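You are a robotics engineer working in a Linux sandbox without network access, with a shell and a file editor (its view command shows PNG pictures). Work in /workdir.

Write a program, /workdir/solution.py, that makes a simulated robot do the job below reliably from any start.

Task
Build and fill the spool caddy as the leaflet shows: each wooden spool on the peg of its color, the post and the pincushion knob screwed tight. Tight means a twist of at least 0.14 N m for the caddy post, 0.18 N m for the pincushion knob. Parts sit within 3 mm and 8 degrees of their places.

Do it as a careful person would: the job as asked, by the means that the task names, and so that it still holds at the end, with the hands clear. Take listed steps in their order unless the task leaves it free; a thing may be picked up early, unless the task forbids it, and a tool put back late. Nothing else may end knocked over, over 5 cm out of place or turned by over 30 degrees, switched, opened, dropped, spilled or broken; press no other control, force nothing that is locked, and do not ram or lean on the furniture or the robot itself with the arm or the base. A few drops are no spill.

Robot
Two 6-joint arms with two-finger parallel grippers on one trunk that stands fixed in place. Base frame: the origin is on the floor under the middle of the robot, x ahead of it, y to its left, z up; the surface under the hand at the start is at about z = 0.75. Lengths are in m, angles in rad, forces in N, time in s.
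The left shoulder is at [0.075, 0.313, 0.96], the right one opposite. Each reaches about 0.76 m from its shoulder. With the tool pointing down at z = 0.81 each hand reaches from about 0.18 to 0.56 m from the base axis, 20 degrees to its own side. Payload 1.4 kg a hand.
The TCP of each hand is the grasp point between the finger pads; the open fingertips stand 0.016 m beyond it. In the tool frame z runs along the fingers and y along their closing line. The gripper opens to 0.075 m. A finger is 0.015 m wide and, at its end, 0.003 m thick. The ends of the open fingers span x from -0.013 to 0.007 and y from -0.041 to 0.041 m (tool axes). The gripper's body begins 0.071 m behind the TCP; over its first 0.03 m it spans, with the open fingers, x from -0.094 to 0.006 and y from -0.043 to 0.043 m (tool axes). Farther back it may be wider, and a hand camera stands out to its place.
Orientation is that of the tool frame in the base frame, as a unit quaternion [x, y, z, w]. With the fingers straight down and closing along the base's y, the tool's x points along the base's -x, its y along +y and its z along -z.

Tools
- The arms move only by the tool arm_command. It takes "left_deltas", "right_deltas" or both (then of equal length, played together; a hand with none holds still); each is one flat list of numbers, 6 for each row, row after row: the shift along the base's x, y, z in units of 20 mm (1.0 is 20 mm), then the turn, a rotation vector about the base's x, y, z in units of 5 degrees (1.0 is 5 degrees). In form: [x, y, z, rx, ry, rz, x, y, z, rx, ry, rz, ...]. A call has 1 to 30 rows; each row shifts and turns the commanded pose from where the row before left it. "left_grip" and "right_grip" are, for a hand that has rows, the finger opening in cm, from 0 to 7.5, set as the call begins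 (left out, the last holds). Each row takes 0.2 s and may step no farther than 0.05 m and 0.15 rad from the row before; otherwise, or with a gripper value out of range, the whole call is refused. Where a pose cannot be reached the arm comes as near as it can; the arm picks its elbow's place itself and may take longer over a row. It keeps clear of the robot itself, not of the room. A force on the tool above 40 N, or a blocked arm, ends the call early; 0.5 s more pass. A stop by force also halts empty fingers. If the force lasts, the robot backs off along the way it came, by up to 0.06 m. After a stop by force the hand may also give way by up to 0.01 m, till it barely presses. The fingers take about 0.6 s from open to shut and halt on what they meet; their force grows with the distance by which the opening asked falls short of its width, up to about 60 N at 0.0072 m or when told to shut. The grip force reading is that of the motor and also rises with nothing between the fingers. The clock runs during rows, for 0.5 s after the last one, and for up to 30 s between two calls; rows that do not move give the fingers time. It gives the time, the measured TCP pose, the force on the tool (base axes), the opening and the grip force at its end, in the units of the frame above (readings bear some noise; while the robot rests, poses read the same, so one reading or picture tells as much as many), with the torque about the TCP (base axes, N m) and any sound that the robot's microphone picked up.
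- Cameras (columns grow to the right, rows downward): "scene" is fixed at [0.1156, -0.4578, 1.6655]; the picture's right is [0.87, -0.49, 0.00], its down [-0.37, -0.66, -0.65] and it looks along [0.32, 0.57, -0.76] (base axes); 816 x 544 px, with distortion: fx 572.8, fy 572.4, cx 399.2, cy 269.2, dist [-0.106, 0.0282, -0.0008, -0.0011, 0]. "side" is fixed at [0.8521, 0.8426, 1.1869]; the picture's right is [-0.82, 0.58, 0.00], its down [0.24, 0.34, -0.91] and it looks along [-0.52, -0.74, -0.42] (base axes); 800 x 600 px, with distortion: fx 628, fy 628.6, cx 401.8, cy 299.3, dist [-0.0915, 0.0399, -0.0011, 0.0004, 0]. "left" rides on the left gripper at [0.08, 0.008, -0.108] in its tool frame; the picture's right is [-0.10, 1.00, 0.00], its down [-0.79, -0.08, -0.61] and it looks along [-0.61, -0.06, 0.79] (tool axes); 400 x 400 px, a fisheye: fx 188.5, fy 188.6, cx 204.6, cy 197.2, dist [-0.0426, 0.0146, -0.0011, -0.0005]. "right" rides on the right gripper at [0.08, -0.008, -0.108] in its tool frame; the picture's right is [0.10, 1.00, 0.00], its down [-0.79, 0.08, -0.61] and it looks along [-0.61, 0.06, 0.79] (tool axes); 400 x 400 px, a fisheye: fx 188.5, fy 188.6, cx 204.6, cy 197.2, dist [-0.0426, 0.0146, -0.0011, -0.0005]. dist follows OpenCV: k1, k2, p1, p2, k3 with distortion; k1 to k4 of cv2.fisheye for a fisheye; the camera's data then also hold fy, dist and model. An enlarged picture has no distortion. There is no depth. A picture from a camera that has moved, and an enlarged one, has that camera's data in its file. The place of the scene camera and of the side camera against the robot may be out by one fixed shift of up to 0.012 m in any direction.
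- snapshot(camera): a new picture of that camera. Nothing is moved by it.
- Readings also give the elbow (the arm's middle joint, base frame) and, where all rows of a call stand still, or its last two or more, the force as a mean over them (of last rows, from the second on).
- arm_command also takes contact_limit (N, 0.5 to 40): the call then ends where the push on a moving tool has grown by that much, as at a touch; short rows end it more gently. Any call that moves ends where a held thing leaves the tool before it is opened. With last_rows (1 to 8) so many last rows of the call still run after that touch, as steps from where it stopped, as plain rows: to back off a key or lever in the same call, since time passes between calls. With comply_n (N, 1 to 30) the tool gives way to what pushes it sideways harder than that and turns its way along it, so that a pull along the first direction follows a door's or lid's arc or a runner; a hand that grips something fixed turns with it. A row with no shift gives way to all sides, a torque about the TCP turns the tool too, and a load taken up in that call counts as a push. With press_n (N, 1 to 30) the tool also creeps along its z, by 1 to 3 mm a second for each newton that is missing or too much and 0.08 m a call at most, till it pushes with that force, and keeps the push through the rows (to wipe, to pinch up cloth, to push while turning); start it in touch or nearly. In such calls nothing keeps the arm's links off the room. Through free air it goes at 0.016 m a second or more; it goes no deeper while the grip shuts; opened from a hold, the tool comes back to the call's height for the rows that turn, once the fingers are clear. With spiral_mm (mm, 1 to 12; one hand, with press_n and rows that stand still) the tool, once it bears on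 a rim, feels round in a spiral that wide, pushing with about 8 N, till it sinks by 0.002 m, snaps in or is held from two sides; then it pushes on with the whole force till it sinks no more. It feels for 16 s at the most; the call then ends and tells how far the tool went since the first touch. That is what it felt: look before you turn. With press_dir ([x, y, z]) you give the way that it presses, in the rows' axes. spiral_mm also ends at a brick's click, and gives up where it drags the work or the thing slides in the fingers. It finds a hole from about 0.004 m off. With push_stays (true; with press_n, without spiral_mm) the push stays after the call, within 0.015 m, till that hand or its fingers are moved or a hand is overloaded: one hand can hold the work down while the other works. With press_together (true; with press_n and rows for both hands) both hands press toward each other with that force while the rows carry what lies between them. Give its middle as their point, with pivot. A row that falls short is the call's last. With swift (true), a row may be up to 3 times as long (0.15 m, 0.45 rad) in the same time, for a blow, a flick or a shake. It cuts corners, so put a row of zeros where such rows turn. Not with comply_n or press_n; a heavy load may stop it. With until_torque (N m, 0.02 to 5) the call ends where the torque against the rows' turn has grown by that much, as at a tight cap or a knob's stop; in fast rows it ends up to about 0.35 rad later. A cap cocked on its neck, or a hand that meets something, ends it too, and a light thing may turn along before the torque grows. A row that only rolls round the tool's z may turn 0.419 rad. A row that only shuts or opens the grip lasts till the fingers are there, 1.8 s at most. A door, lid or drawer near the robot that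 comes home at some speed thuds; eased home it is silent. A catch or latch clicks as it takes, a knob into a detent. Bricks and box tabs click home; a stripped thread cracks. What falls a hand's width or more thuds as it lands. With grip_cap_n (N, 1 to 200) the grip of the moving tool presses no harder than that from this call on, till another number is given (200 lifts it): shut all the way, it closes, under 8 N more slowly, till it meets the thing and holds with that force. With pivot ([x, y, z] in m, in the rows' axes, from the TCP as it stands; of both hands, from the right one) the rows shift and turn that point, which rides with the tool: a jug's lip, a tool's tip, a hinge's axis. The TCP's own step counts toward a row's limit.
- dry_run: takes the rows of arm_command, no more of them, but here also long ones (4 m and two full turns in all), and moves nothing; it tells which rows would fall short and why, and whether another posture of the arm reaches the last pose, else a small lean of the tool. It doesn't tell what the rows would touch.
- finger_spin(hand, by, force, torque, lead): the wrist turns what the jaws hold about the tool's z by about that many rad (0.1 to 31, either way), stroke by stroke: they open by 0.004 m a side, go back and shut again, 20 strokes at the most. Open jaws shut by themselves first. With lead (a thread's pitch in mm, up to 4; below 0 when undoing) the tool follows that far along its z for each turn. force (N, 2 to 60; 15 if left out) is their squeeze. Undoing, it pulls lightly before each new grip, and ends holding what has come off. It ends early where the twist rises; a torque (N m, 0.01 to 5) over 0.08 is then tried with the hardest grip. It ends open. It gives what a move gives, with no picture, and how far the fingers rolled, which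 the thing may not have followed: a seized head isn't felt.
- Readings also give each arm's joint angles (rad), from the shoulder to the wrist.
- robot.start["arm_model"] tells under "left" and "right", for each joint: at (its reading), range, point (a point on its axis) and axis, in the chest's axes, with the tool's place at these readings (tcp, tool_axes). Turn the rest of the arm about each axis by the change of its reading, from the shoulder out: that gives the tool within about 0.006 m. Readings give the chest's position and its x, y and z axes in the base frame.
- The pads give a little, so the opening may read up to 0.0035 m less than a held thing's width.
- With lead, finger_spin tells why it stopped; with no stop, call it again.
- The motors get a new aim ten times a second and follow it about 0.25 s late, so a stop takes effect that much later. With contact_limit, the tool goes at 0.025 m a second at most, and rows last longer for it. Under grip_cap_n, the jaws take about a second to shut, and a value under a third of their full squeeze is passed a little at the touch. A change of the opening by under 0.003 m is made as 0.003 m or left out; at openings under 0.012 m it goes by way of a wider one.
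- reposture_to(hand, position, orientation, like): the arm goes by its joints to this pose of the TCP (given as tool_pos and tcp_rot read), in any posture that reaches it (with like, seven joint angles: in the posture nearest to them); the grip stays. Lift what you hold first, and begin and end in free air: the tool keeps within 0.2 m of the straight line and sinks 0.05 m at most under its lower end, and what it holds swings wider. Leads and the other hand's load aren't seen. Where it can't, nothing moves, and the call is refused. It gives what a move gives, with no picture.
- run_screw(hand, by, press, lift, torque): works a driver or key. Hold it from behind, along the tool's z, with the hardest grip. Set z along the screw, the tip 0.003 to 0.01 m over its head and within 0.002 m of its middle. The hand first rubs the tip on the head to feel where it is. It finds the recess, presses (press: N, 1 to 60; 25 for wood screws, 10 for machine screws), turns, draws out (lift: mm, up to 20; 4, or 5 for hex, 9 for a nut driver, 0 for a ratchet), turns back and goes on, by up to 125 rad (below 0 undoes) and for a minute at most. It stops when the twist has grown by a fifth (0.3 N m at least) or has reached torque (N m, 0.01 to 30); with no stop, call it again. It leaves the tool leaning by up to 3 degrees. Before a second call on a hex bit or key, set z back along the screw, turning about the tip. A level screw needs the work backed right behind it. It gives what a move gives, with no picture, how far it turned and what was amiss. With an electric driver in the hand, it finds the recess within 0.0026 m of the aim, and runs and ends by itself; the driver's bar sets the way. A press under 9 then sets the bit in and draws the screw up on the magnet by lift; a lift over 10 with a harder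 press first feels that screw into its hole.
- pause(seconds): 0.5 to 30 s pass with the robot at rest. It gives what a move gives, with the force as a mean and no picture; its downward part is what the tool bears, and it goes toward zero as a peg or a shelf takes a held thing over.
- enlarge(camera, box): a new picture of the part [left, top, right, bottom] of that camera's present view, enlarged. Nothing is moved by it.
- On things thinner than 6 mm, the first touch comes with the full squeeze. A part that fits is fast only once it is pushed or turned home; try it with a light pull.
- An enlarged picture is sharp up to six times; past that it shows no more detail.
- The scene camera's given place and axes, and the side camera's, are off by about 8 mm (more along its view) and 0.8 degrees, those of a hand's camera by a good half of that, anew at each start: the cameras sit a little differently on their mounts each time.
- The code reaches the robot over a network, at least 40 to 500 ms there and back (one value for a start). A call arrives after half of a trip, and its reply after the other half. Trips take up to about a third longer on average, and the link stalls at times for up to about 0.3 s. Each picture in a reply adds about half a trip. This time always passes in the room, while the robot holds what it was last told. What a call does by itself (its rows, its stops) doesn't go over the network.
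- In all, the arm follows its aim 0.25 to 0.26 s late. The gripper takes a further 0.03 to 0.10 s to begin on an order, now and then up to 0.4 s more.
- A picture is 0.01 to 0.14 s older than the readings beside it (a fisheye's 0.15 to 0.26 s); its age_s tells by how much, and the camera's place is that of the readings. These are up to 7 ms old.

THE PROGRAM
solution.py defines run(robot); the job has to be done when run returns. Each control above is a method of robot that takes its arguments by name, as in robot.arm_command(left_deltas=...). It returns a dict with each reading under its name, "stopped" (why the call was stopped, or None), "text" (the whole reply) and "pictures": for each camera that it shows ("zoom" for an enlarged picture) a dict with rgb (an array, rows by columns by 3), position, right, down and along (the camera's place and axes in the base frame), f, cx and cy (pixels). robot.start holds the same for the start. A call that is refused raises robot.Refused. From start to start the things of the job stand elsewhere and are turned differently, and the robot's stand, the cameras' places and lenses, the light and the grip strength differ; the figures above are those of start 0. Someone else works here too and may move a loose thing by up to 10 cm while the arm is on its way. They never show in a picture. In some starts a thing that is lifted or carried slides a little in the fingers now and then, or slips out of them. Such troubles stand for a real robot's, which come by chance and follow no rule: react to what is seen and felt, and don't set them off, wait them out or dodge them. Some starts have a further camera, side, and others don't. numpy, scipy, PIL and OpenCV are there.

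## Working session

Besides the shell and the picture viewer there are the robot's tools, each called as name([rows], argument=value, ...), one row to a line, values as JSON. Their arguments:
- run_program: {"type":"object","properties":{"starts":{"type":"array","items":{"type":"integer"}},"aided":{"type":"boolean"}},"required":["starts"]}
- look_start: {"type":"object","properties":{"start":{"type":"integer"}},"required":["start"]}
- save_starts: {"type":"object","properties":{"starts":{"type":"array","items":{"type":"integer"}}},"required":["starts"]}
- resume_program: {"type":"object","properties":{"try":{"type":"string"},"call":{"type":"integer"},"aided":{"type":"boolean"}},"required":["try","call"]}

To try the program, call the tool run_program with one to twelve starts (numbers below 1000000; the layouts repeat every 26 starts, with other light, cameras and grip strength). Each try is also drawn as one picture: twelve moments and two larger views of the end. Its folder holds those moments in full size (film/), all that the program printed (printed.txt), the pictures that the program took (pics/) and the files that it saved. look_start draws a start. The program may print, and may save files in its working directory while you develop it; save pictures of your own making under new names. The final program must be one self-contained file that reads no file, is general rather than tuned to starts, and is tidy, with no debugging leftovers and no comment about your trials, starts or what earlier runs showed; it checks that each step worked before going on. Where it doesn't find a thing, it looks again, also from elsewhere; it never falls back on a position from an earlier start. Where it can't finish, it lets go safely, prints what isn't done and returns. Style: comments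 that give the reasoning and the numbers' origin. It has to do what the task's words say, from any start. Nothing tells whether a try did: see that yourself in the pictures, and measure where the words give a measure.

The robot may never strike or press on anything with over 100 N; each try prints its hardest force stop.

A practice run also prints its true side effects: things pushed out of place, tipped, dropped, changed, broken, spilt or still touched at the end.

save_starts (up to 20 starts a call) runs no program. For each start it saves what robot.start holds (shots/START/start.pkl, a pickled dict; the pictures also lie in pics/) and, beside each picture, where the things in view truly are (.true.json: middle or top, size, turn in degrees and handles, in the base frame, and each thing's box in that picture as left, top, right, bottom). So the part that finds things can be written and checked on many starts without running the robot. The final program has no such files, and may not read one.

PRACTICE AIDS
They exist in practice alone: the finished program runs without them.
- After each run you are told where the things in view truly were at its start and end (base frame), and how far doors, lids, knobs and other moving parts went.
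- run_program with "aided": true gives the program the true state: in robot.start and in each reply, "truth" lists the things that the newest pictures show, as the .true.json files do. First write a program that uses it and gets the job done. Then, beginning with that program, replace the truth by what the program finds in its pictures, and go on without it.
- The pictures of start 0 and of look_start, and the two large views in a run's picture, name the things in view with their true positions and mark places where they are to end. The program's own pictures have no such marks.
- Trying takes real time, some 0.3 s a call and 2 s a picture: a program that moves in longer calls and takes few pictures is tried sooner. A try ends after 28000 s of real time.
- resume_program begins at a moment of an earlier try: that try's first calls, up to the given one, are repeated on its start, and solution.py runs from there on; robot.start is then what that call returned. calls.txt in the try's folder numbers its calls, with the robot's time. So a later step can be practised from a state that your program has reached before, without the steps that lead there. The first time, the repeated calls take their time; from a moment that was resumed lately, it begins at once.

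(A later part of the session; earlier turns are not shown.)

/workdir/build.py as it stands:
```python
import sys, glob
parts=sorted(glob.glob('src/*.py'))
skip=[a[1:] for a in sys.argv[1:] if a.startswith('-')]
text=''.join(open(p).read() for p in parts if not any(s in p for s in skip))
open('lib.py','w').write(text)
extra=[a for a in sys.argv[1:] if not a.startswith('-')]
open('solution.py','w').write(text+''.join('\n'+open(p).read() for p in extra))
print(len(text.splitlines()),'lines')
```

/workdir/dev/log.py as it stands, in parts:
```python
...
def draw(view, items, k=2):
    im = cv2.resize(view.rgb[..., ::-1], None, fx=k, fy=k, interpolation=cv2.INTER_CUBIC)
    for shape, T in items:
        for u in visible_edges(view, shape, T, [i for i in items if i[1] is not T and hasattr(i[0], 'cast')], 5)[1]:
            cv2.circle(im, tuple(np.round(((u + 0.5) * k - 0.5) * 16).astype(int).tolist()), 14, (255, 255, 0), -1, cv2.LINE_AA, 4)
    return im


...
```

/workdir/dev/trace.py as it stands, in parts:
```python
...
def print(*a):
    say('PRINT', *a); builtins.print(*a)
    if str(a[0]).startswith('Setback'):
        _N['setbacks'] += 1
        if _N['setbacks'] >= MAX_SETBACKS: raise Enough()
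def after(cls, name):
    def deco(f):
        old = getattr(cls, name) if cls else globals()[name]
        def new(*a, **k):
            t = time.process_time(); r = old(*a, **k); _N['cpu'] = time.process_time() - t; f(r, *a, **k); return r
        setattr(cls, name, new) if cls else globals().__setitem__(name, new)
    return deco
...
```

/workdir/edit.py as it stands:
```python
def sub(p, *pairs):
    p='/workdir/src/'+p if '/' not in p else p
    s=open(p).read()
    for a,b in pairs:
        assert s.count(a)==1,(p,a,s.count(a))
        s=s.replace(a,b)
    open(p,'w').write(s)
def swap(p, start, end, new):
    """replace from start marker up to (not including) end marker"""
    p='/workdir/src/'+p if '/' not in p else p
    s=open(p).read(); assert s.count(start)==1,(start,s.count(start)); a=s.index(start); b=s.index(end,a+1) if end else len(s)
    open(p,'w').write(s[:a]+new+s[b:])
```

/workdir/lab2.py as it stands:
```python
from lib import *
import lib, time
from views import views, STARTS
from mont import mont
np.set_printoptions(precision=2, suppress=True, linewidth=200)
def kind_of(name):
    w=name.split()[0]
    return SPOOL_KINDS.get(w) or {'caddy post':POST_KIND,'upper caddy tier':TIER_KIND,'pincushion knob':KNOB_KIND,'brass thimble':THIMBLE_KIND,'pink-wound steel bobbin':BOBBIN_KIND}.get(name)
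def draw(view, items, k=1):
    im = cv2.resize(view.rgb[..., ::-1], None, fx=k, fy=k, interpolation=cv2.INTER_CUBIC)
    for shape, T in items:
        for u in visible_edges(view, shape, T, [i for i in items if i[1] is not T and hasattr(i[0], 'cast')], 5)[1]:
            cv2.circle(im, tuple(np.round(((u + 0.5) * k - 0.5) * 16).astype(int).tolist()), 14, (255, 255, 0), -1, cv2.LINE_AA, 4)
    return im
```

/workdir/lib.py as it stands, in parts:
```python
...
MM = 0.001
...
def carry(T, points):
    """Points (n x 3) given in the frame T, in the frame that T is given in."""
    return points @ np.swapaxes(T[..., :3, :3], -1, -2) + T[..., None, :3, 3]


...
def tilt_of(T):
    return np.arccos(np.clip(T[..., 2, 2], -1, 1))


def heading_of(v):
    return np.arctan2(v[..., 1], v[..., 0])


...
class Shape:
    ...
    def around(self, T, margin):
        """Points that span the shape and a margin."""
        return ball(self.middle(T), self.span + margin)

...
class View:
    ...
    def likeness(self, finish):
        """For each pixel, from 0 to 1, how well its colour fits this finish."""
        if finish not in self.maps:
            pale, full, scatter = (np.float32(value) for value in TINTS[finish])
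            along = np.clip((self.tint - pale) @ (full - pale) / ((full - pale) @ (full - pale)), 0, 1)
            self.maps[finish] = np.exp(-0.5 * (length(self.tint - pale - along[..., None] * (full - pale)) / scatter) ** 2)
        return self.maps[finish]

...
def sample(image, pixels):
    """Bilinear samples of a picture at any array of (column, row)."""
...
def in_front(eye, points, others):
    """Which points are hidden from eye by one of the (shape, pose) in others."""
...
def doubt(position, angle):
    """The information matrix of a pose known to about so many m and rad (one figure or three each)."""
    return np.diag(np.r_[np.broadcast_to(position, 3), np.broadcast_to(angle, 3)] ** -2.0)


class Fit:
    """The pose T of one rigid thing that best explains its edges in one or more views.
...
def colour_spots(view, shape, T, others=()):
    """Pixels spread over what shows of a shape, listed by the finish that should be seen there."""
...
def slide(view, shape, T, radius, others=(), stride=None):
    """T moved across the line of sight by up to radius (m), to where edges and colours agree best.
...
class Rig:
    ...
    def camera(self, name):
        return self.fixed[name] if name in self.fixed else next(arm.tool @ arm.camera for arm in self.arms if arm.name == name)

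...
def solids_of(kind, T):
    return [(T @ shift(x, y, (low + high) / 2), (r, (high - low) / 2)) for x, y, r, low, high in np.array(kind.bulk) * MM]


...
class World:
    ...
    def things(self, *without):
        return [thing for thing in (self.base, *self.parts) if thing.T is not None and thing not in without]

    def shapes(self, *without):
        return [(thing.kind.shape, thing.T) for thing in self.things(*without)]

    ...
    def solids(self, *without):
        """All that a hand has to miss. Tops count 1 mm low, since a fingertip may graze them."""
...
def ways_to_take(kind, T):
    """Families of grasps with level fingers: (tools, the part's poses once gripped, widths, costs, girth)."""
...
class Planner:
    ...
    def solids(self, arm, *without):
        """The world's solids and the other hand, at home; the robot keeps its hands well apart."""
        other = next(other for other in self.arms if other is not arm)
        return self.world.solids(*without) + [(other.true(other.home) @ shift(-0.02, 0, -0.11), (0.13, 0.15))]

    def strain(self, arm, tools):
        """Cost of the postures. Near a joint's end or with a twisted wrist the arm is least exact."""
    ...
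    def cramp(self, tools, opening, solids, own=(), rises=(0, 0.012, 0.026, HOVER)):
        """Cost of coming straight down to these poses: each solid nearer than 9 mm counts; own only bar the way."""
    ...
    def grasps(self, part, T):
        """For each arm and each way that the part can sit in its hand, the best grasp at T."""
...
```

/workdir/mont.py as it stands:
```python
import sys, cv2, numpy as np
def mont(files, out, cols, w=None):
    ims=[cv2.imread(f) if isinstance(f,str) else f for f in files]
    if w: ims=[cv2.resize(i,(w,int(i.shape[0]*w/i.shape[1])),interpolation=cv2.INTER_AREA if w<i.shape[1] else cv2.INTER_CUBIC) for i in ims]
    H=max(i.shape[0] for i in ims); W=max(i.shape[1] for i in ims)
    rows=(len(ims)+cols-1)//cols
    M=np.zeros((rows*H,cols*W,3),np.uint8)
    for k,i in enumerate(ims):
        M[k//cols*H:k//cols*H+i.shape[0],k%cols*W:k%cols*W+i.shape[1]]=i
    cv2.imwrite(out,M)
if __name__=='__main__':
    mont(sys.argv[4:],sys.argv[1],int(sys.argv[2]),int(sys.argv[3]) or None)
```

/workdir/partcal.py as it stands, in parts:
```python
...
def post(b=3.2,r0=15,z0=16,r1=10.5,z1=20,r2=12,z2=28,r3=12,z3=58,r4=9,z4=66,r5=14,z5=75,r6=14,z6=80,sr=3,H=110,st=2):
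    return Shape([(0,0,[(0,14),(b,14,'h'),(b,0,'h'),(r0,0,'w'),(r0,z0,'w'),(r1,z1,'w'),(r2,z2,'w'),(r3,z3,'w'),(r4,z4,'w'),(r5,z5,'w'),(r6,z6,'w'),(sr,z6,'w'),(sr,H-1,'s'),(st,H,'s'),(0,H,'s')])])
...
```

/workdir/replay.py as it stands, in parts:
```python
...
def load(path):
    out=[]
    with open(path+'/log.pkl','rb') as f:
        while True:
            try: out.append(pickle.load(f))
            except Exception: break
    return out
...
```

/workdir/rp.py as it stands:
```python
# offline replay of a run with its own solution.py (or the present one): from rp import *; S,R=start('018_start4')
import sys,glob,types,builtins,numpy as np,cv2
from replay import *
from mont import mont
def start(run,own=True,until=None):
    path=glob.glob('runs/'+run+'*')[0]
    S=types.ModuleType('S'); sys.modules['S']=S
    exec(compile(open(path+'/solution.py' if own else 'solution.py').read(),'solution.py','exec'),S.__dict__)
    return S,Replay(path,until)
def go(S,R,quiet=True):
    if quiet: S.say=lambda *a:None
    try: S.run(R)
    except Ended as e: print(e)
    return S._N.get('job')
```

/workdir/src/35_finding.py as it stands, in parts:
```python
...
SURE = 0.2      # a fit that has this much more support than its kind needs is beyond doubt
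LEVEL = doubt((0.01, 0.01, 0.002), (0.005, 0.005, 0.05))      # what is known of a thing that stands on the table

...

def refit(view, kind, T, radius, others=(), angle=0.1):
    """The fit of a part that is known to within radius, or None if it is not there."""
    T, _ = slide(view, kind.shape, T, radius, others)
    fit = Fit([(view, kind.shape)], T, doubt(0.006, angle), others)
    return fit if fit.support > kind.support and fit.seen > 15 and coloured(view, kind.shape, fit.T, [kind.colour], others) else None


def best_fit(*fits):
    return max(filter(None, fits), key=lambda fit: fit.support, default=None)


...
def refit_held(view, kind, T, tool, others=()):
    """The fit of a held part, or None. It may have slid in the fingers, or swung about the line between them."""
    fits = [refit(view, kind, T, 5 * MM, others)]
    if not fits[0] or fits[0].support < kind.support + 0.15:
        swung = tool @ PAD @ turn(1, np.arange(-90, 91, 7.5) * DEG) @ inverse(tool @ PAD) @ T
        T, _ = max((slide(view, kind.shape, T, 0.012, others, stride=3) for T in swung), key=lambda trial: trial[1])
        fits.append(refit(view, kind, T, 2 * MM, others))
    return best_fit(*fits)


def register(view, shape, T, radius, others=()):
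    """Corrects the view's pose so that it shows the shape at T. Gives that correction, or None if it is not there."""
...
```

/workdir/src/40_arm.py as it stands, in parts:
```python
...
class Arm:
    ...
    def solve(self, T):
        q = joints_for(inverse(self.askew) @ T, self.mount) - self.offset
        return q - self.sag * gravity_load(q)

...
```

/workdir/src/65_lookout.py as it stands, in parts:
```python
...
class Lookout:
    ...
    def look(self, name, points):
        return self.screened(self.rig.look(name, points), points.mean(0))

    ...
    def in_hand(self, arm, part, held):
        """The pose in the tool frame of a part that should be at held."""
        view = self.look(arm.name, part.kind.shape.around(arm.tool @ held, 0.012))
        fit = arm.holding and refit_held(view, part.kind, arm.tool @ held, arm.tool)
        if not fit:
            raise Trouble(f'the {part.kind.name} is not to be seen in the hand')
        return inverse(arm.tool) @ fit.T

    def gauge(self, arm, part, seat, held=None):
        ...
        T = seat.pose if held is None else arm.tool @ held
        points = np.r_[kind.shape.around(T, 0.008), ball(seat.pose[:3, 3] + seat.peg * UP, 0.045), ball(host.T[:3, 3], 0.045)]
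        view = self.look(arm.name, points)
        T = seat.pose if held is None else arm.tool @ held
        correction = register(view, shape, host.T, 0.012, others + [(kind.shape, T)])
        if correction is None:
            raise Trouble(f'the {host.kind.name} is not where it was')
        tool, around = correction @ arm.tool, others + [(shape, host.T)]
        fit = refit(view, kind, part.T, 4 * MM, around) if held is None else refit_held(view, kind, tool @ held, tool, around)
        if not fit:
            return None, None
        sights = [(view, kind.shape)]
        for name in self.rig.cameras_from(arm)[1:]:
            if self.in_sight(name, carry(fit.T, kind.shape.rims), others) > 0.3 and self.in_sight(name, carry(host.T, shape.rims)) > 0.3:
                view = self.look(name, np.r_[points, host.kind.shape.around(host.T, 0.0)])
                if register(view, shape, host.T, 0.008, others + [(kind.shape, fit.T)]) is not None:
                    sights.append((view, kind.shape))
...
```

View /workdir/v/a.png

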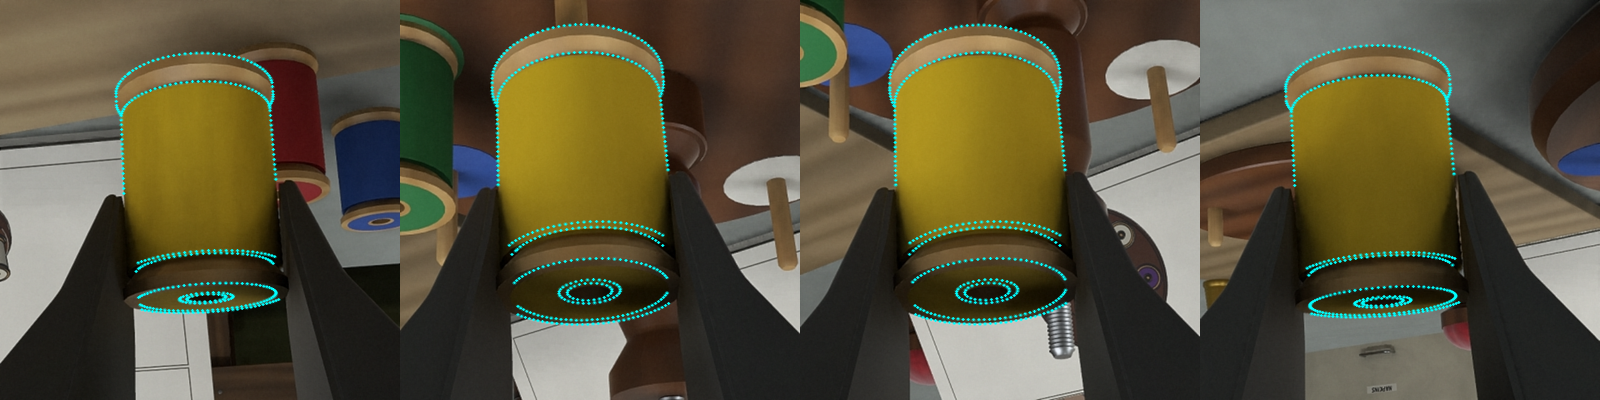

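```bash
cd /workdir && cat > /tmp/a1.py <<'EOF'
import sys; sys.path.insert(0,'/workdir')
from rp import *
ims=[]
run,until=sys.argv[1],int(sys.argv[2])
S,R=start(run,until=until)
@S.after(None,'refit_held')
def _(r,view,kind,T,tool,others=()):
    if r is None:
        T1,ag=S.slide(view,kind.shape,T,5*S.MM,others)
        fit=S.Fit([(view,kind.shape)],T1,S.doubt(0.006,0.1),others)
        spots=S.colour_spots(view,kind.shape,fit.T,others)
        print(R.n,kind.name,'sup',fit.support,'need',kind.support,'seen',fit.seen,{k:(len(v),round(float(S.sample(view.likeness(k),v).mean()),2),np.median(S.sample(view.tint,v),0).round(2)) for k,v in spots.items()})
        ims.append(S.draw(view,[(kind.shape,fit.T)],1))
go(S,R)
cv2.imwrite('v/a_%s.png'%run,np.hstack([cv2.resize(i,(400,400)) for i in ims[:2]]))
EOF
(OMP_NUM_THREADS=1 python3 /tmp/a1.py 019_start9 482 & OMP_NUM_THREADS=1 python3 /tmp/a1.py 019_start3 130; wait); python3 -c "
import cv2,numpy as np
cv2.imwrite('/workdir/v/a.png',np.hstack([cv2.imread('/workdir/v/a_019_start9.png'),cv2.imread('/workdir/v/a_019_start3.png')]))"
```

```text
Setback: no hand can get at the caddy post.
128 green spool sup 0.3637516727303021 need 0.5 seen 153.92192737939922 {'beech': (55, 0.02, array([0.92, 0.01], dtype=float32)), 'green': (161, 0.34, array([0.21, 0.37], dtype=float32))}
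Setback: the green spool is not to be seen in the hand.
end of log at 130
335 yellow spool sup 0.4755606409516815 need 0.5 seen 268.74853961066674 {'beech': (49, 0.86, array([0.23, 0.37], dtype=float32)), 'yellow': (176, 0.91, array([0.2 , 1.21], dtype=float32))}
Setback: the yellow spool is not to be seen in the hand.
Setback: the orange spool cannot be lined up with its peg.
480 orange spool sup 0.48700761122688313 need 0.5 seen 275.7726708079798 {'beech': (48, 0.75, array([0.19, 0.32], dtype=float32)), 'orange': (177, 0.86, array([0.58, 0.64], dtype=float32))}
Setback: the orange spool is not to be seen in the hand.
end of log at 482
```

View /workdir/v/a.png

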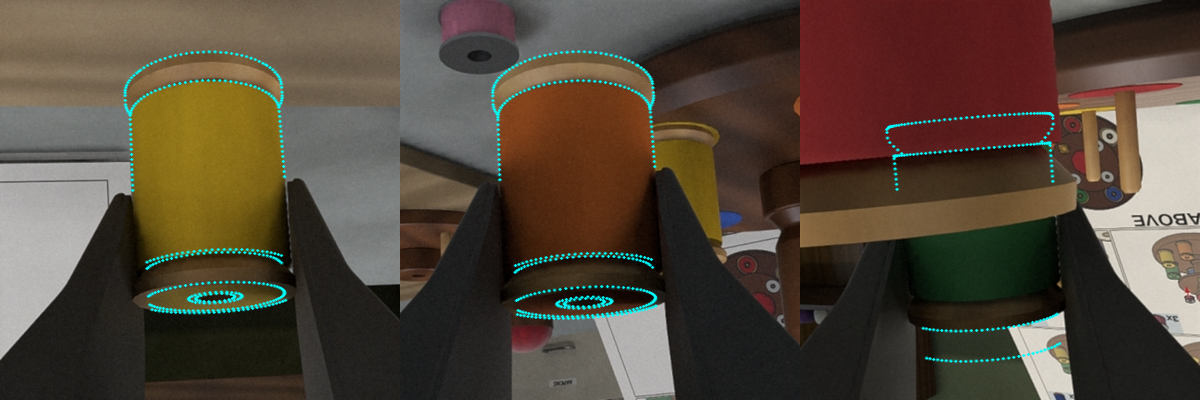

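```bash
cd /workdir && cat > /tmp/e1.py <<'EOF'
from edit import *
sub('35_finding.py', ('''def refit(view, kind, T, radius, others=(), angle=0.1):
    """The fit of a part that is known to within radius, or None if it is not there."""
    T, _ = slide(view, kind.shape, T, radius, others)
    fit = Fit([(view, kind.shape)], T, doubt(0.006, angle), others)
    return fit if fit.support > kind.support and''', '''def refit(view, kind, T, radius, others=(), shade=0.0):
    """The fit of a part that is known to within radius, or None. shade is the share of its edges that may be too dark."""
    T, _ = slide(view, kind.shape, T, radius, others)
    fit = Fit([(view, kind.shape)], T, doubt(0.006, 0.1), others)
    return fit if fit.support > (1 - shade) * kind.support and'''),
 ("fits = [refit(view, kind, T, 5 * MM, others)]", "fits = [refit(view, kind, T, 5 * MM, others, HAND_SHADE)]"),
 ("        fits.append(refit(view, kind, T, 2 * MM, others))\n    return best_fit(*fits)\n\n\ndef register", "        fits.append(refit(view, kind, T, 2 * MM, others, HAND_SHADE))\n    return best_fit(*fits)\n\n\ndef register"),
 ("LEVEL = doubt", "HAND_SHADE = 0.35       # the share of a part's edges that the hand's shadow can blot out\nLEVEL = doubt"))
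sub('65_lookout.py', ('''        view = self.look(arm.name, part.kind.shape.around(arm.tool @ held, 0.012))
        fit = arm.holding and refit_held(view, part.kind, arm.tool @ held, arm.tool)
''', '''        T, others = arm.tool @ held, self.world.shapes(part)
        if arm.holding and in_front(self.rig.camera(arm.name)[:3, 3], carry(T, part.kind.shape.rims), others).mean() > 0.3:
            return held     # something is in the way, so the fingers' word has to do
        fit = arm.holding and refit_held(self.look(arm.name, part.kind.shape.around(T, 0.012)), part.kind, T, arm.tool, others)
'''),
 ("fit = refit(view, kind, part.T, 4 * MM, around) if", "fit = refit(view, kind, part.T, 4 * MM, around, HAND_SHADE) if"))
EOF
PYTHONPATH=. python3 /tmp/e1.py; python3 build.py; cat t13.py; sed 's/  */ /g' runs/019_start3/say.txt | cut -c1-330 | head -12
```

```text
2175 lines
# planner on the true layouts
from lab2 import *
from lay import things
import pickle,sys
def make(n,rng=None):
    start=pickle.load(open(f'shots/{n}/start.pkl','rb')); arms=[Arm(a,start) for a in ('left','right')]
    for a in arms: a.goal=a.home
    w=World(); rng=rng or np.random.default_rng(n)
    for t in things(n):
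        c=np.array(t['centre']); k=kind_of(t['name'])
        if t['name']=='caddy base': w.base.T=shift(c[0],c[1],TABLE)@turn(2,np.radians(t['yaw']))
        elif 'board' in t['name']: w.boards.append((shift(c[0],c[1],TABLE)@turn(2,np.radians(t['yaw'])),t['size'][0]/2))
        elif k:
            p=[p for p in w.parts if p.kind is k and p.T is None]
            if p: p[0].T=k.shape.placed(c,rng.uniform(0,6.28) if t['tilt']>5 else np.radians(t['yaw']),np.radians(t['tilt']))
    for p in w.parts:
        if p.T is not None: p.T=w.settled(p.kind,p.T,p.T[:3,3]+UP)
    a=45*DEG if n==12 else 0
    w.leaflet=shift(*w.base.T[:3,3])@turn(2,a)@shift(0.13)
    return w,arms
if __name__=='__main__':
  for n in map(int,sys.argv[1:]):
    w,arms=make(n); P=Planner(w,arms); out=[]; t0=time.time(); worst=0
    for p in w.parts:
        if p.T is None: out.append('?'); p.seat=w.free_seats(p)[0]; p.T=p.seat.pose; continue
        txt=p.kind.name.split()[-1 if p.kind.colour=='walnut' else 0][:3]+(str(round(tilt_of(p.T)/DEG)) if tilt_of(p.T)>0.2 else '')+':'
        for k in range(6):
            t1=time.time(); s=P.next_step(p,4+k); worst=max(worst,time.time()-t1)
            if not s: txt+='FAIL(%d)'%len(P.grasps(p,p.T)); break
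            if s.spin: w.follow(w.base,w.base.T@turn(2,-s.spin)); txt+='T%d '%round(s.spin/DEG); continue
            arm=s.grasp.arm
            try:
                arm.goal=P.route(arm,shift(z=HOVER)@s.grasp.tool)[-1]
                arm.goal=P.route(arm,shift(z=(s.seat.peg if s.seat else 0)+0.012)@s.goal@inverse(s.grasp.held),(p,s.grasp.held))[-1]
            except Trouble: txt+='NOWAY'
            p.T=s.goal; arm.goal=arm.solve(shift(z=HOVER)@s.goal@inverse(s.grasp.held))
            txt+=arm.name[0].upper()+('%.0f'%s.cost if s.seat else 'u' if tilt_of(p.T)<0.2 else 'f')
            if s.seat: break
        p.seat=s.seat if s and s.seat else w.free_seats(p)[0]; p.T=p.seat.pose
        if p.press: g,stroke=P.turning(p); p.tight=True; txt+='/%s%d,%d'%(g.arm.name[0],round(stroke/DEG),g.width*1000)
        out.append(txt)
    print(n,' '.join(out),'| %.0fs %.0fs'%(time.time()-t0,worst),flush=True)
[13 6] overview base [558.25 92.66] -82.37 true [[0.549, 0.089, 0.775], -83.0] leaflet [673.4 74.07] 0.83 boards [[538.0, 319.0, 0, 0.095], [549.0, -142.0, 0, 0.105]] true [([0.54, -0.145], -90.0), ([0.53, 0.315], -90.0)]
[59 93] calib left 9 rms [0.47 0.34 0.43 0.06 0.06 0.05] offset [-6.06 5.4 -6.97 49.49 3.5 43.53]
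[59 93] calib right 9 rms [0.77 0.28 0.32 0.05 0.09 0.05] offset [ 3.19 2.46 -4.87 77.4 -16.91 23.18]
[67 93] overview base [536.66 88.64] -82.53 true [[0.549, 0.089, 0.775], -83.0] leaflet [651.62 69.65] 0.63 boards [[517.0, 314.0, 0, 0.095], [527.0, -146.0, 0, 0.105]] true [([0.54, -0.145], -90.0), ([0.53, 0.315], -90.0)]
[100 93] search None False cpu 18.62 post err [0 0 1] t91; green err [1 0 1] t90; yellow err [0 0 0] t0; orange err [0 0 0] t0; red err [0 0 0] t0; white err [0 0 0] t0; purple err [0 0 0] t0; blue err [1 0 0] t0; tier err [0 0 0] t0; knob err [-1 1 0] t0; bobbin err [0 0 0] t0; bobbin err [0 1 0] t0; bobbin err [0 0 0] t0; thim
[100 93] STATE survey after call 99
[100 93] plan post [558 507 765] t92 NONE
[100 93] PRINT Setback: no hand can get at the caddy post.
[115 93] plan post [558 507 765] t92 NONE
[121 139] hover [-2.78 0.85 0. ] [436 449 765] t90 ok
[122 143] down err [-0.07 -0.66 -0.57] F [-0.3 1.2 2. ]
[125 146] held [ 0.59 -0.28 -2.23] swing 0.4 open 28.9/20.2 sup 0.91
```

```bash
cd /workdir && cat > /tmp/a2.py <<'EOF'
import sys; sys.path.insert(0,'/workdir')
from rp import *
import pickle
S,R=start('019_start3',until=101)
job=go(S,R)
np.set_printoptions(precision=3,suppress=True)
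w,P=job.world,job.planner; post=w.post
print(post.T, post.middle, np.degrees(S.heading_of(post.T[:3,2])))
for t in w.things(): print(t.kind.name,t.middle,round(np.degrees(S.tilt_of(t.T))))
G=P.grasps(post,post.T); print(len(G))
for g in sorted(G,key=lambda g:g.cost)[:15]: print(g.arm.name,round(g.cost,2),g.arm.solve(g.tool),g.held[:3,3],g.held[:3,2])
arm=job.rig.arms[0]
print(arm.askew,arm.offset)
for tools,gripped,widths,liking,girth in S.ways_to_take(post.kind,post.T):
    c=P.strain(arm,tools); able=c<np.inf
    print(able.sum(), (P.cramp(tools[able],girth+0.007,P.solids(arm,post),S.solids_of(post.kind,post.T))<np.inf).sum() if able.any() else '')
pickle.dump([(t.T) for t in [w.base]+w.parts],open('/tmp/w3.pkl','wb'))
EOF
OMP_NUM_THREADS=1 python3 /tmp/a2.py & OMP_NUM_THREADS=1 python3 t13.py 3; wait; ls runs/019_start3 runs/019_start3/film shots/3/pics
```

```text
3 pos91:L3/l110,27 gre90:T45 L4 yel:L0 ora:L3 red:R0 whi:L0 pur:L0 blu:R1 tie:L0 pin:L0/l110,45 bob:NOWAYR2 bob:L2 bob:T90 R2 thi:T180 R1 | 18s 2s
Setback: no hand can get at the caddy post.
end of log at 101
[[-0.028 -0.132  0.991  0.504]
 [-0.004  0.991  0.132  0.5  ]
 [-1.     0.    -0.028  0.766]
 [ 0.     0.     0.     1.   ]] [0.558 0.507 0.765] 7.580080193756423
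caddy base [0.536 0.089 0.775] 0
caddy post [0.558 0.507 0.765] 92
green spool [0.439 0.449 0.765] 90
yellow spool [0.523 0.33  0.779] 0
orange spool [0.756 0.337 0.77 ] 0
red spool [0.299 0.131 0.77 ] 0
white spool [0.457 0.315 0.779] 0
purple spool [0.518 0.375 0.779] 0
blue spool [0.308 0.229 0.77 ] 0
upper tier [ 0.485 -0.106  0.769] 0
pincushion knob [ 0.364 -0.268  0.772] 0
bobbin [ 0.493 -0.24   0.765] 0
bobbin [ 0.298 -0.027  0.756] 0
bobbin [ 0.512 -0.189  0.765] 0
thimble [ 0.624 -0.237  0.769] 0
45
left 0.14 [ 0.467  0.779  0.289 -0.392 -0.248  0.179] [ 0.03   0.    -0.028] [-0.621 -0.     0.784]
left 0.16 [ 0.438  0.851 -0.036  0.117 -0.168  0.209] [ 0.039  0.    -0.019] [-0.803 -0.     0.596]
left 0.22 [ 0.411  1.056 -0.522  0.65  -0.089  0.216] [ 0.045  0.    -0.008] [-0.93  -0.     0.368]
left 0.25 [ 0.457  0.789  0.194 -0.221 -0.222  0.191] [ 0.033  0.    -0.025] [-0.687 -0.     0.727]
left 0.26 [ 0.42   0.969 -0.333  0.464 -0.115  0.216] [ 0.043  0.    -0.011] [-0.894 -0.     0.448]
left 0.28 [ 0.429  0.902 -0.174  0.288 -0.141  0.213] [ 0.041  0.    -0.015] [-0.852 -0.     0.524]
left 0.31 [ 0.427  0.919 -0.237  0.42  -0.118  0.223] [ 0.031  0.    -0.006] [-0.894 -0.     0.448]
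left 0.32 [ 0.446  0.81   0.041  0.083 -0.172  0.216] [ 0.028  0.    -0.011] [-0.803 -0.     0.596]
left 0.34 [ 0.477  0.747  0.353 -0.422 -0.256  0.186] [ 0.022  0.    -0.017] [-0.621 -0.     0.784]
left 0.35 [ 0.467  0.755  0.261 -0.252 -0.228  0.199] [ 0.024  0.    -0.015] [-0.687 -0.     0.727]
left 0.37 [ 0.456  0.776  0.157 -0.084 -0.2    0.209] [ 0.026  0.    -0.013] [-0.748 -0.     0.664]
left 0.39 [ 0.418  0.997 -0.408  0.596 -0.091  0.223] [ 0.033  0.    -0.003] [-0.93  -0.     0.368]
left 0.4 [ 0.403  1.176 -0.769  0.862 -0.065  0.215] [ 0.046  0.    -0.004] [-0.958 -0.     0.286]
left 0.43 [ 0.448  0.813  0.086 -0.052 -0.195  0.201] [ 0.036  0.    -0.022] [-0.748 -0.     0.664]
left 0.45 [ 0.477  0.784  0.371 -0.565 -0.274  0.163] [ 0.026  0.    -0.03 ] [-0.551 -0.     0.835]
[[ 1.    -0.    -0.02   0.018]
 [-0.     1.    -0.001  0.001]
 [ 0.02   0.001  1.    -0.004]
 [ 0.     0.     0.     1.   ]] [-0.006  0.005 -0.007  0.049  0.004  0.044]
56 41
55 40
56 27
54 37
56 25
63 35
55 28
runs/019_start3:
calls.txt
film
film.png
log.pkl
pics
printed.txt
say.txt
solution.py
state_survey.pkl

runs/019_start3/film:
00_0s.png
01_22s.png
02_47s.png
03_63s.png
04_85s.png
05_104s.png
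06_123s.png
07_152s.png
08_180s.png
09_205s.png
10_244s.png
11_275s.png

shots/3/pics:
000_left.json
000_left.png
000_left.true.json
000_right.json
000_right.png
000_right.true.json
000_scene.json
000_scene.png
000_scene.true.json
000_side.json
000_side.png
000_side.true.json
```

```bash
cd /workdir; python3 - <<'EOF'
import cv2,json,numpy as np,pickle
from mont import mont
ims=[]
for n in range(16):
    im=cv2.imread(f'shots/{n}/pics/000_scene.png'); s=pickle.load(open(f'shots/{n}/start.pkl','rb')); c=s['pictures']['scene']
    R=np.array([c['right'],c['down'],c['along']]); 
    X,Y=np.meshgrid(np.linspace(1.0,0.0,220),np.linspace(0.8,-0.8,352),indexing='ij')
    P=(np.stack([X,Y,0*X+0.75],-1)-c['position'])@R.T; u=P[...,:2]/P[...,2:]; r2=(u**2).sum(-1,keepdims=True); k=c['dist']
    u=u*(1+k[0]*r2+k[1]*r2**2)*c['f']+[c['cx'],c['cy']]
    o=cv2.remap(im,u.astype(np.float32),None,cv2.INTER_LINEAR)
    cv2.rectangle(o,(int((0.8-0.5)*220),int((1-0.65)*220)),(int((0.8+0.45)*220),int((1-0.24)*220)),(0,255,255),1); cv2.putText(o,str(n),(3,20),0,0.7,(0,255,255),2)
    ims.append(o)
cv2.imwrite('v/a.png',np.vstack([np.hstack(ims[i:i+4]) for i in range(0,16,4)]))
EOF
```

```text
(no output)
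```

View /workdir/v/a.png

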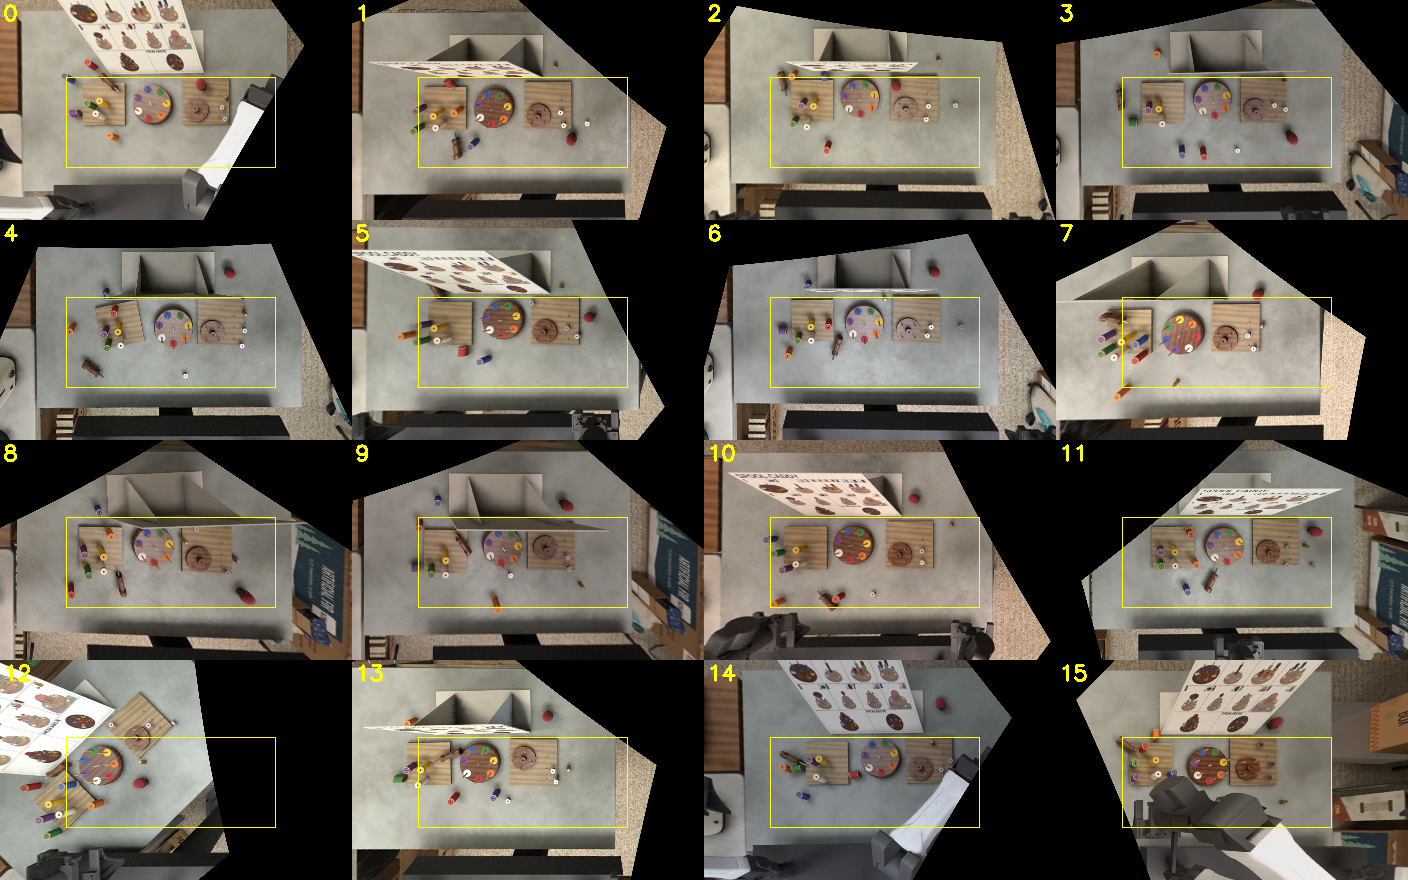

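```bash
cd /workdir && grep -v "overview\|calib\|STATE" runs/019_start0/say.txt | sed 's/  */ /g' | cut -c1-130 | sed -n 2,48p; grep stroke runs/019_start4/say.txt runs/019_start9/say.txt -h | sed 's/  */ /g' | cut -c1-130
```

```text
[128 89] plan post [603 274 772] t88 left cost 2.23 seat pitch -30 open 53 q [-0.27 1.1 -0.45 0.71 0.48 1.88] cpu 0.51
[136 122] hover [-0.23 -1.56 -0.65] [602 273 772] t86 ok
[137 126] down err [ 1.35 -0.46 2.39] F [0.1 1.2 3.4]
[140 129] held [-0.2 0.51 0.59] swing 0.6 open 24.5/15.0 sup 0.88
[143 138] held [ 0.47 -0.02 -0.29] swing 0.1 open 24.5/15.0 sup 0.88
[146 138] gauge [-4.73 1.54 22.47] lean [0.13 1.29 0. ] +++ sup 0.88 dheld [ 0.07 -0.05 -0.08]
[150 141] gauge [-2.24 0.81 14.76] lean [0.27 0.81 0. ] +++ sup 0.89 dheld [-0.01 -0.01 -0.03]
[154 144] gauge [-2.33 -0.16 15.08] lean [0.05 0.58 0. ] +++ sup 0.84 dheld [ 0.19 0.02 -0.11]
[158 147] gauge [-0.5 0.36 15.72] lean [ 0.1 -0.03 0. ] +++ sup 0.85 dheld [-0.03 0.03 0.28]
[163 150] gauge [-0.48 0.45 17.61] lean [-0.01 -0.09 0. ] ++++ sup 0.93 dheld [-0.14 0.06 -0.3 ]
[167 152] gauge [-0.43 0.37 9.59] lean [-0.1 0.15 0. ] +++ sup 0.91 dheld [-0.11 -0.26 0.04]
[174 158] inspect [-0.01 -0.07 3.33] lean [-0.12 0.03 0. ] ++++ sup dheld 
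[177 168] down err [ 2.59 -1.91 2.62] F [0.5 0.7 3.1]
[182 180] stroke 110 3.00 caddy -0.6 off [-1.94 0.51] [-102.0, 31.0, -90.0, 55.0]
[187 193] stroke 110 3.00 caddy 0.5 off [-0.6 -1. ] [-102.0, -78.0, -90.0, 55.0]
[192 207] stroke 110 3.00 caddy -0.2 off [-1.97 -0.51] [-102.0, 172.0, -90.0, 55.0]
[197 221] stroke 110 3.00 caddy -0.0 off [-2.47 0.6 ] [-102.0, 62.0, -90.0, 55.0]
[202 235] stroke 110 3.00 caddy 0.2 off [-2.14 0.95] [-102.0, -48.0, -90.0, 55.0]
[207 248] stroke 110 3.00 caddy -0.2 off [-2.57 1.01] [-102.0, -158.0, -90.0, 55.0]
[212 262] stroke 110 3.00 caddy -0.1 off [-2.79 1.33] [-102.0, 92.0, -90.0, 55.0]
[217 276] stroke 110 3.00 caddy 0.1 off [-2.05 0.8 ] [-102.0, -18.0, -90.0, 55.0]
[222 289] stroke 110 3.00 caddy -0.1 off [-2.3 1.15] [-102.0, -128.0, -90.0, 55.0]
[227 302] stroke 110 3.00 caddy 16.0 off [-4.4 6.76] [-118.0, 125.0, -90.0, 55.0]
[227 302] PRINT Setback: the caddy has shifted.
[246 323] down err [0.89 0.54 1.07] F [1.2 0.6 3.5]
[251 336] stroke 110 3.00 caddy 108.0 off [-1.2 1.07] [133.0, 16.0, -90.0, 55.0]
[256 339] inspect [-0.01 -0.02 0.29] lean [-0.04 0.02 0. ] ++++ sup dheld 
[256 339] plan green [505 355 779] t0 left cost 0.02 seat pitch 40 open 44 q [ 0.11 0.48 0.58 -0.27 0.02 -0. ] cpu 2.12
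[264 346] hover [0.56 2.5 0. ] [506 357 779] t0 ok
[265 350] down err [-0.59 0.58 -1.26] F [-0.3 1.2 4.1]
[268 353] held [-0.66 0.21 0.15] swing 0.6 open 27.9/20.2 sup 0.85
[270 358] held [ 0.04 -0.03 -0.09] swing 0.0 open 27.9/20.2 sup 0.72
[273 358] gauge [-5.18 1.73 41.26] lean [-0.21 0.54 0. ] +++ sup 0.79 dheld [0.01 0.01 0.12]
[277 362] gauge [-2.11 -0.17 31.68] lean [-0.12 0.48 0. ] +++ sup 0.81 dheld [-0.16 -0.04 0.27]
[281 364] gauge [-0.27 -0.62 31.99] lean [-0.18 -0.01 0. ] +++ sup 0.78 dheld [ 0.03 -0.02 0.01]
[285 367] gauge [-1.69 0.2 31.1 ] lean [0.17 0.27 0. ] +++ sup 0.78 dheld [-0.02 0.01 -0.06]
[289 370] gauge [-1.4 1.36 32.08] lean [ 0.26 -0.01 0. ] +++ sup 0.79 dheld [ 0.04 0.01 -0.03]
[293 373] gauge [ 0.7 1.1 32.42] lean [ 0.17 -0.36 0. ] +++ sup 0.80 dheld [-0.11 -0.02 0.07]
[297 376] gauge [ 0.2 0.33 32.09] lean [-0.05 0. 0. ] +++ sup 0.77 dheld [ 0.11 -0.03 -0.01]
[301 378] gauge [-0.29 0.53 24.73] lean [0.11 0.22 0. ] +++ sup 0.78 dheld [-0.04 0.01 -0.03]
[308 384] inspect [ 0.57 0.23 -0.33] lean [-0.01 -0.07 0. ] ++++ sup dheld 
[308 384] plan yellow [515 300 779] t0 left cost 0.05 seat pitch 40 open 44 q [-0. 0.5 0.55 -0.26 -0.03 0.04] cpu 2.23
[315 392] hover [0.4 2.19 0. ] [515 302 779] t0 ok
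[316 396] down err [-0.06 0.07 0.87] F [0.6 1.6 4.4]
[319 399] held [-0.79 0.07 1.25] swing 1.1 open 28.1/20.2 sup 0.53
[321 404] held [ 0.48 0.02 -0.72] swing 1.2 open 28.1/20.2 sup 0.74
[324 404] gauge [-1.96 2.11 42.39] lean [0.05 1.08 0. ] +++ sup 0.75 dheld [-0.14 -0.02 0.21]
[192 211] stroke 110 3.00 caddy -0.2 off [-0.12 -0.17] [-92.0, 57.0, -90.0, 23.0]
[197 225] stroke 110 3.00 caddy 0.5 off [-1.16 1.81] [-92.0, -53.0, -90.0, 23.0]
[202 238] stroke 110 3.00 caddy -0.4 off [-4.59 2.45] [-92.0, -163.0, -90.0, 23.0]
[207 252] stroke 110 3.00 caddy -0.6 off [-2.85 -0.53] [-91.0, 86.0, -90.0, 23.0]
[212 266] stroke 110 3.00 caddy 0.3 off [-3.47 -0.32] [-91.0, -24.0, -90.0, 23.0]
[217 279] stroke 110 3.00 caddy -0.5 off [-4.45 0.93] [-91.0, -134.0, -90.0, 23.0]
[222 293] stroke 110 3.00 caddy 0.3 off [-2.39 5.76] [-92.0, 116.0, -90.0, 23.0]
[227 306] stroke 110 3.00 caddy 0.3 off [-2.42 4.39] [-92.0, 8.0, -90.0, 23.0]
[232 320] stroke 110 3.00 caddy -1.2 off [-1.72 3.19] [-91.0, -102.0, -90.0, 23.0]
[237 333] stroke 110 3.00 caddy 16.2 off [-2.08 4.12] [-107.0, 151.0, -90.0, 23.0]
[242 346] stroke 110 3.00 caddy 107.0 off [0.67 1.4 ] [146.0, 44.0, -90.0, 23.0]
[223 307] stroke 110 3.00 caddy -0.1 off [-0.02 -0.46] [-97.0, 69.0, -20.0, -160.0]
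[228 322] stroke 110 3.00 caddy 0.1 off [-0.12 -0.55] [-97.0, -40.0, -20.0, -160.0]
[233 336] stroke 110 3.00 caddy 0.5 off [ 0.41 -1.34] [-98.0, -150.0, -20.0, -160.0]
[238 351] stroke 110 3.00 caddy 0.1 off [-0.57 -1.28] [-98.0, 101.0, -20.0, -160.0]
[243 365] stroke 110 3.00 caddy -0.0 off [-0.15 -1.43] [-98.0, -9.0, -20.0, -160.0]
[248 380] stroke 110 3.00 caddy 0.2 off [-0.15 -1.34] [-98.0, -119.0, -20.0, -160.0]
[253 395] stroke 110 3.00 caddy 0.5 off [-0.45 0.7 ] [-99.0, 131.0, -20.0, -160.0]
[258 409] stroke 110 3.00 caddy 0.2 off [-0.53 0.44] [-99.0, 21.0, -20.0, -160.0]
[263 425] stroke 110 3.00 caddy 0.2 off [ 0.39 -0.71] [-99.0, -88.0, -20.0, -160.0]
[268 440] stroke 110 3.00 caddy 7.7 off [-1.89 -0.08] [-107.0, 169.0, -20.0, -160.0]
[273 455] stroke 110 3.00 caddy 67.2 off [-0.43 1.4 ] [-174.0, 102.0, -20.0, -160.0]
```

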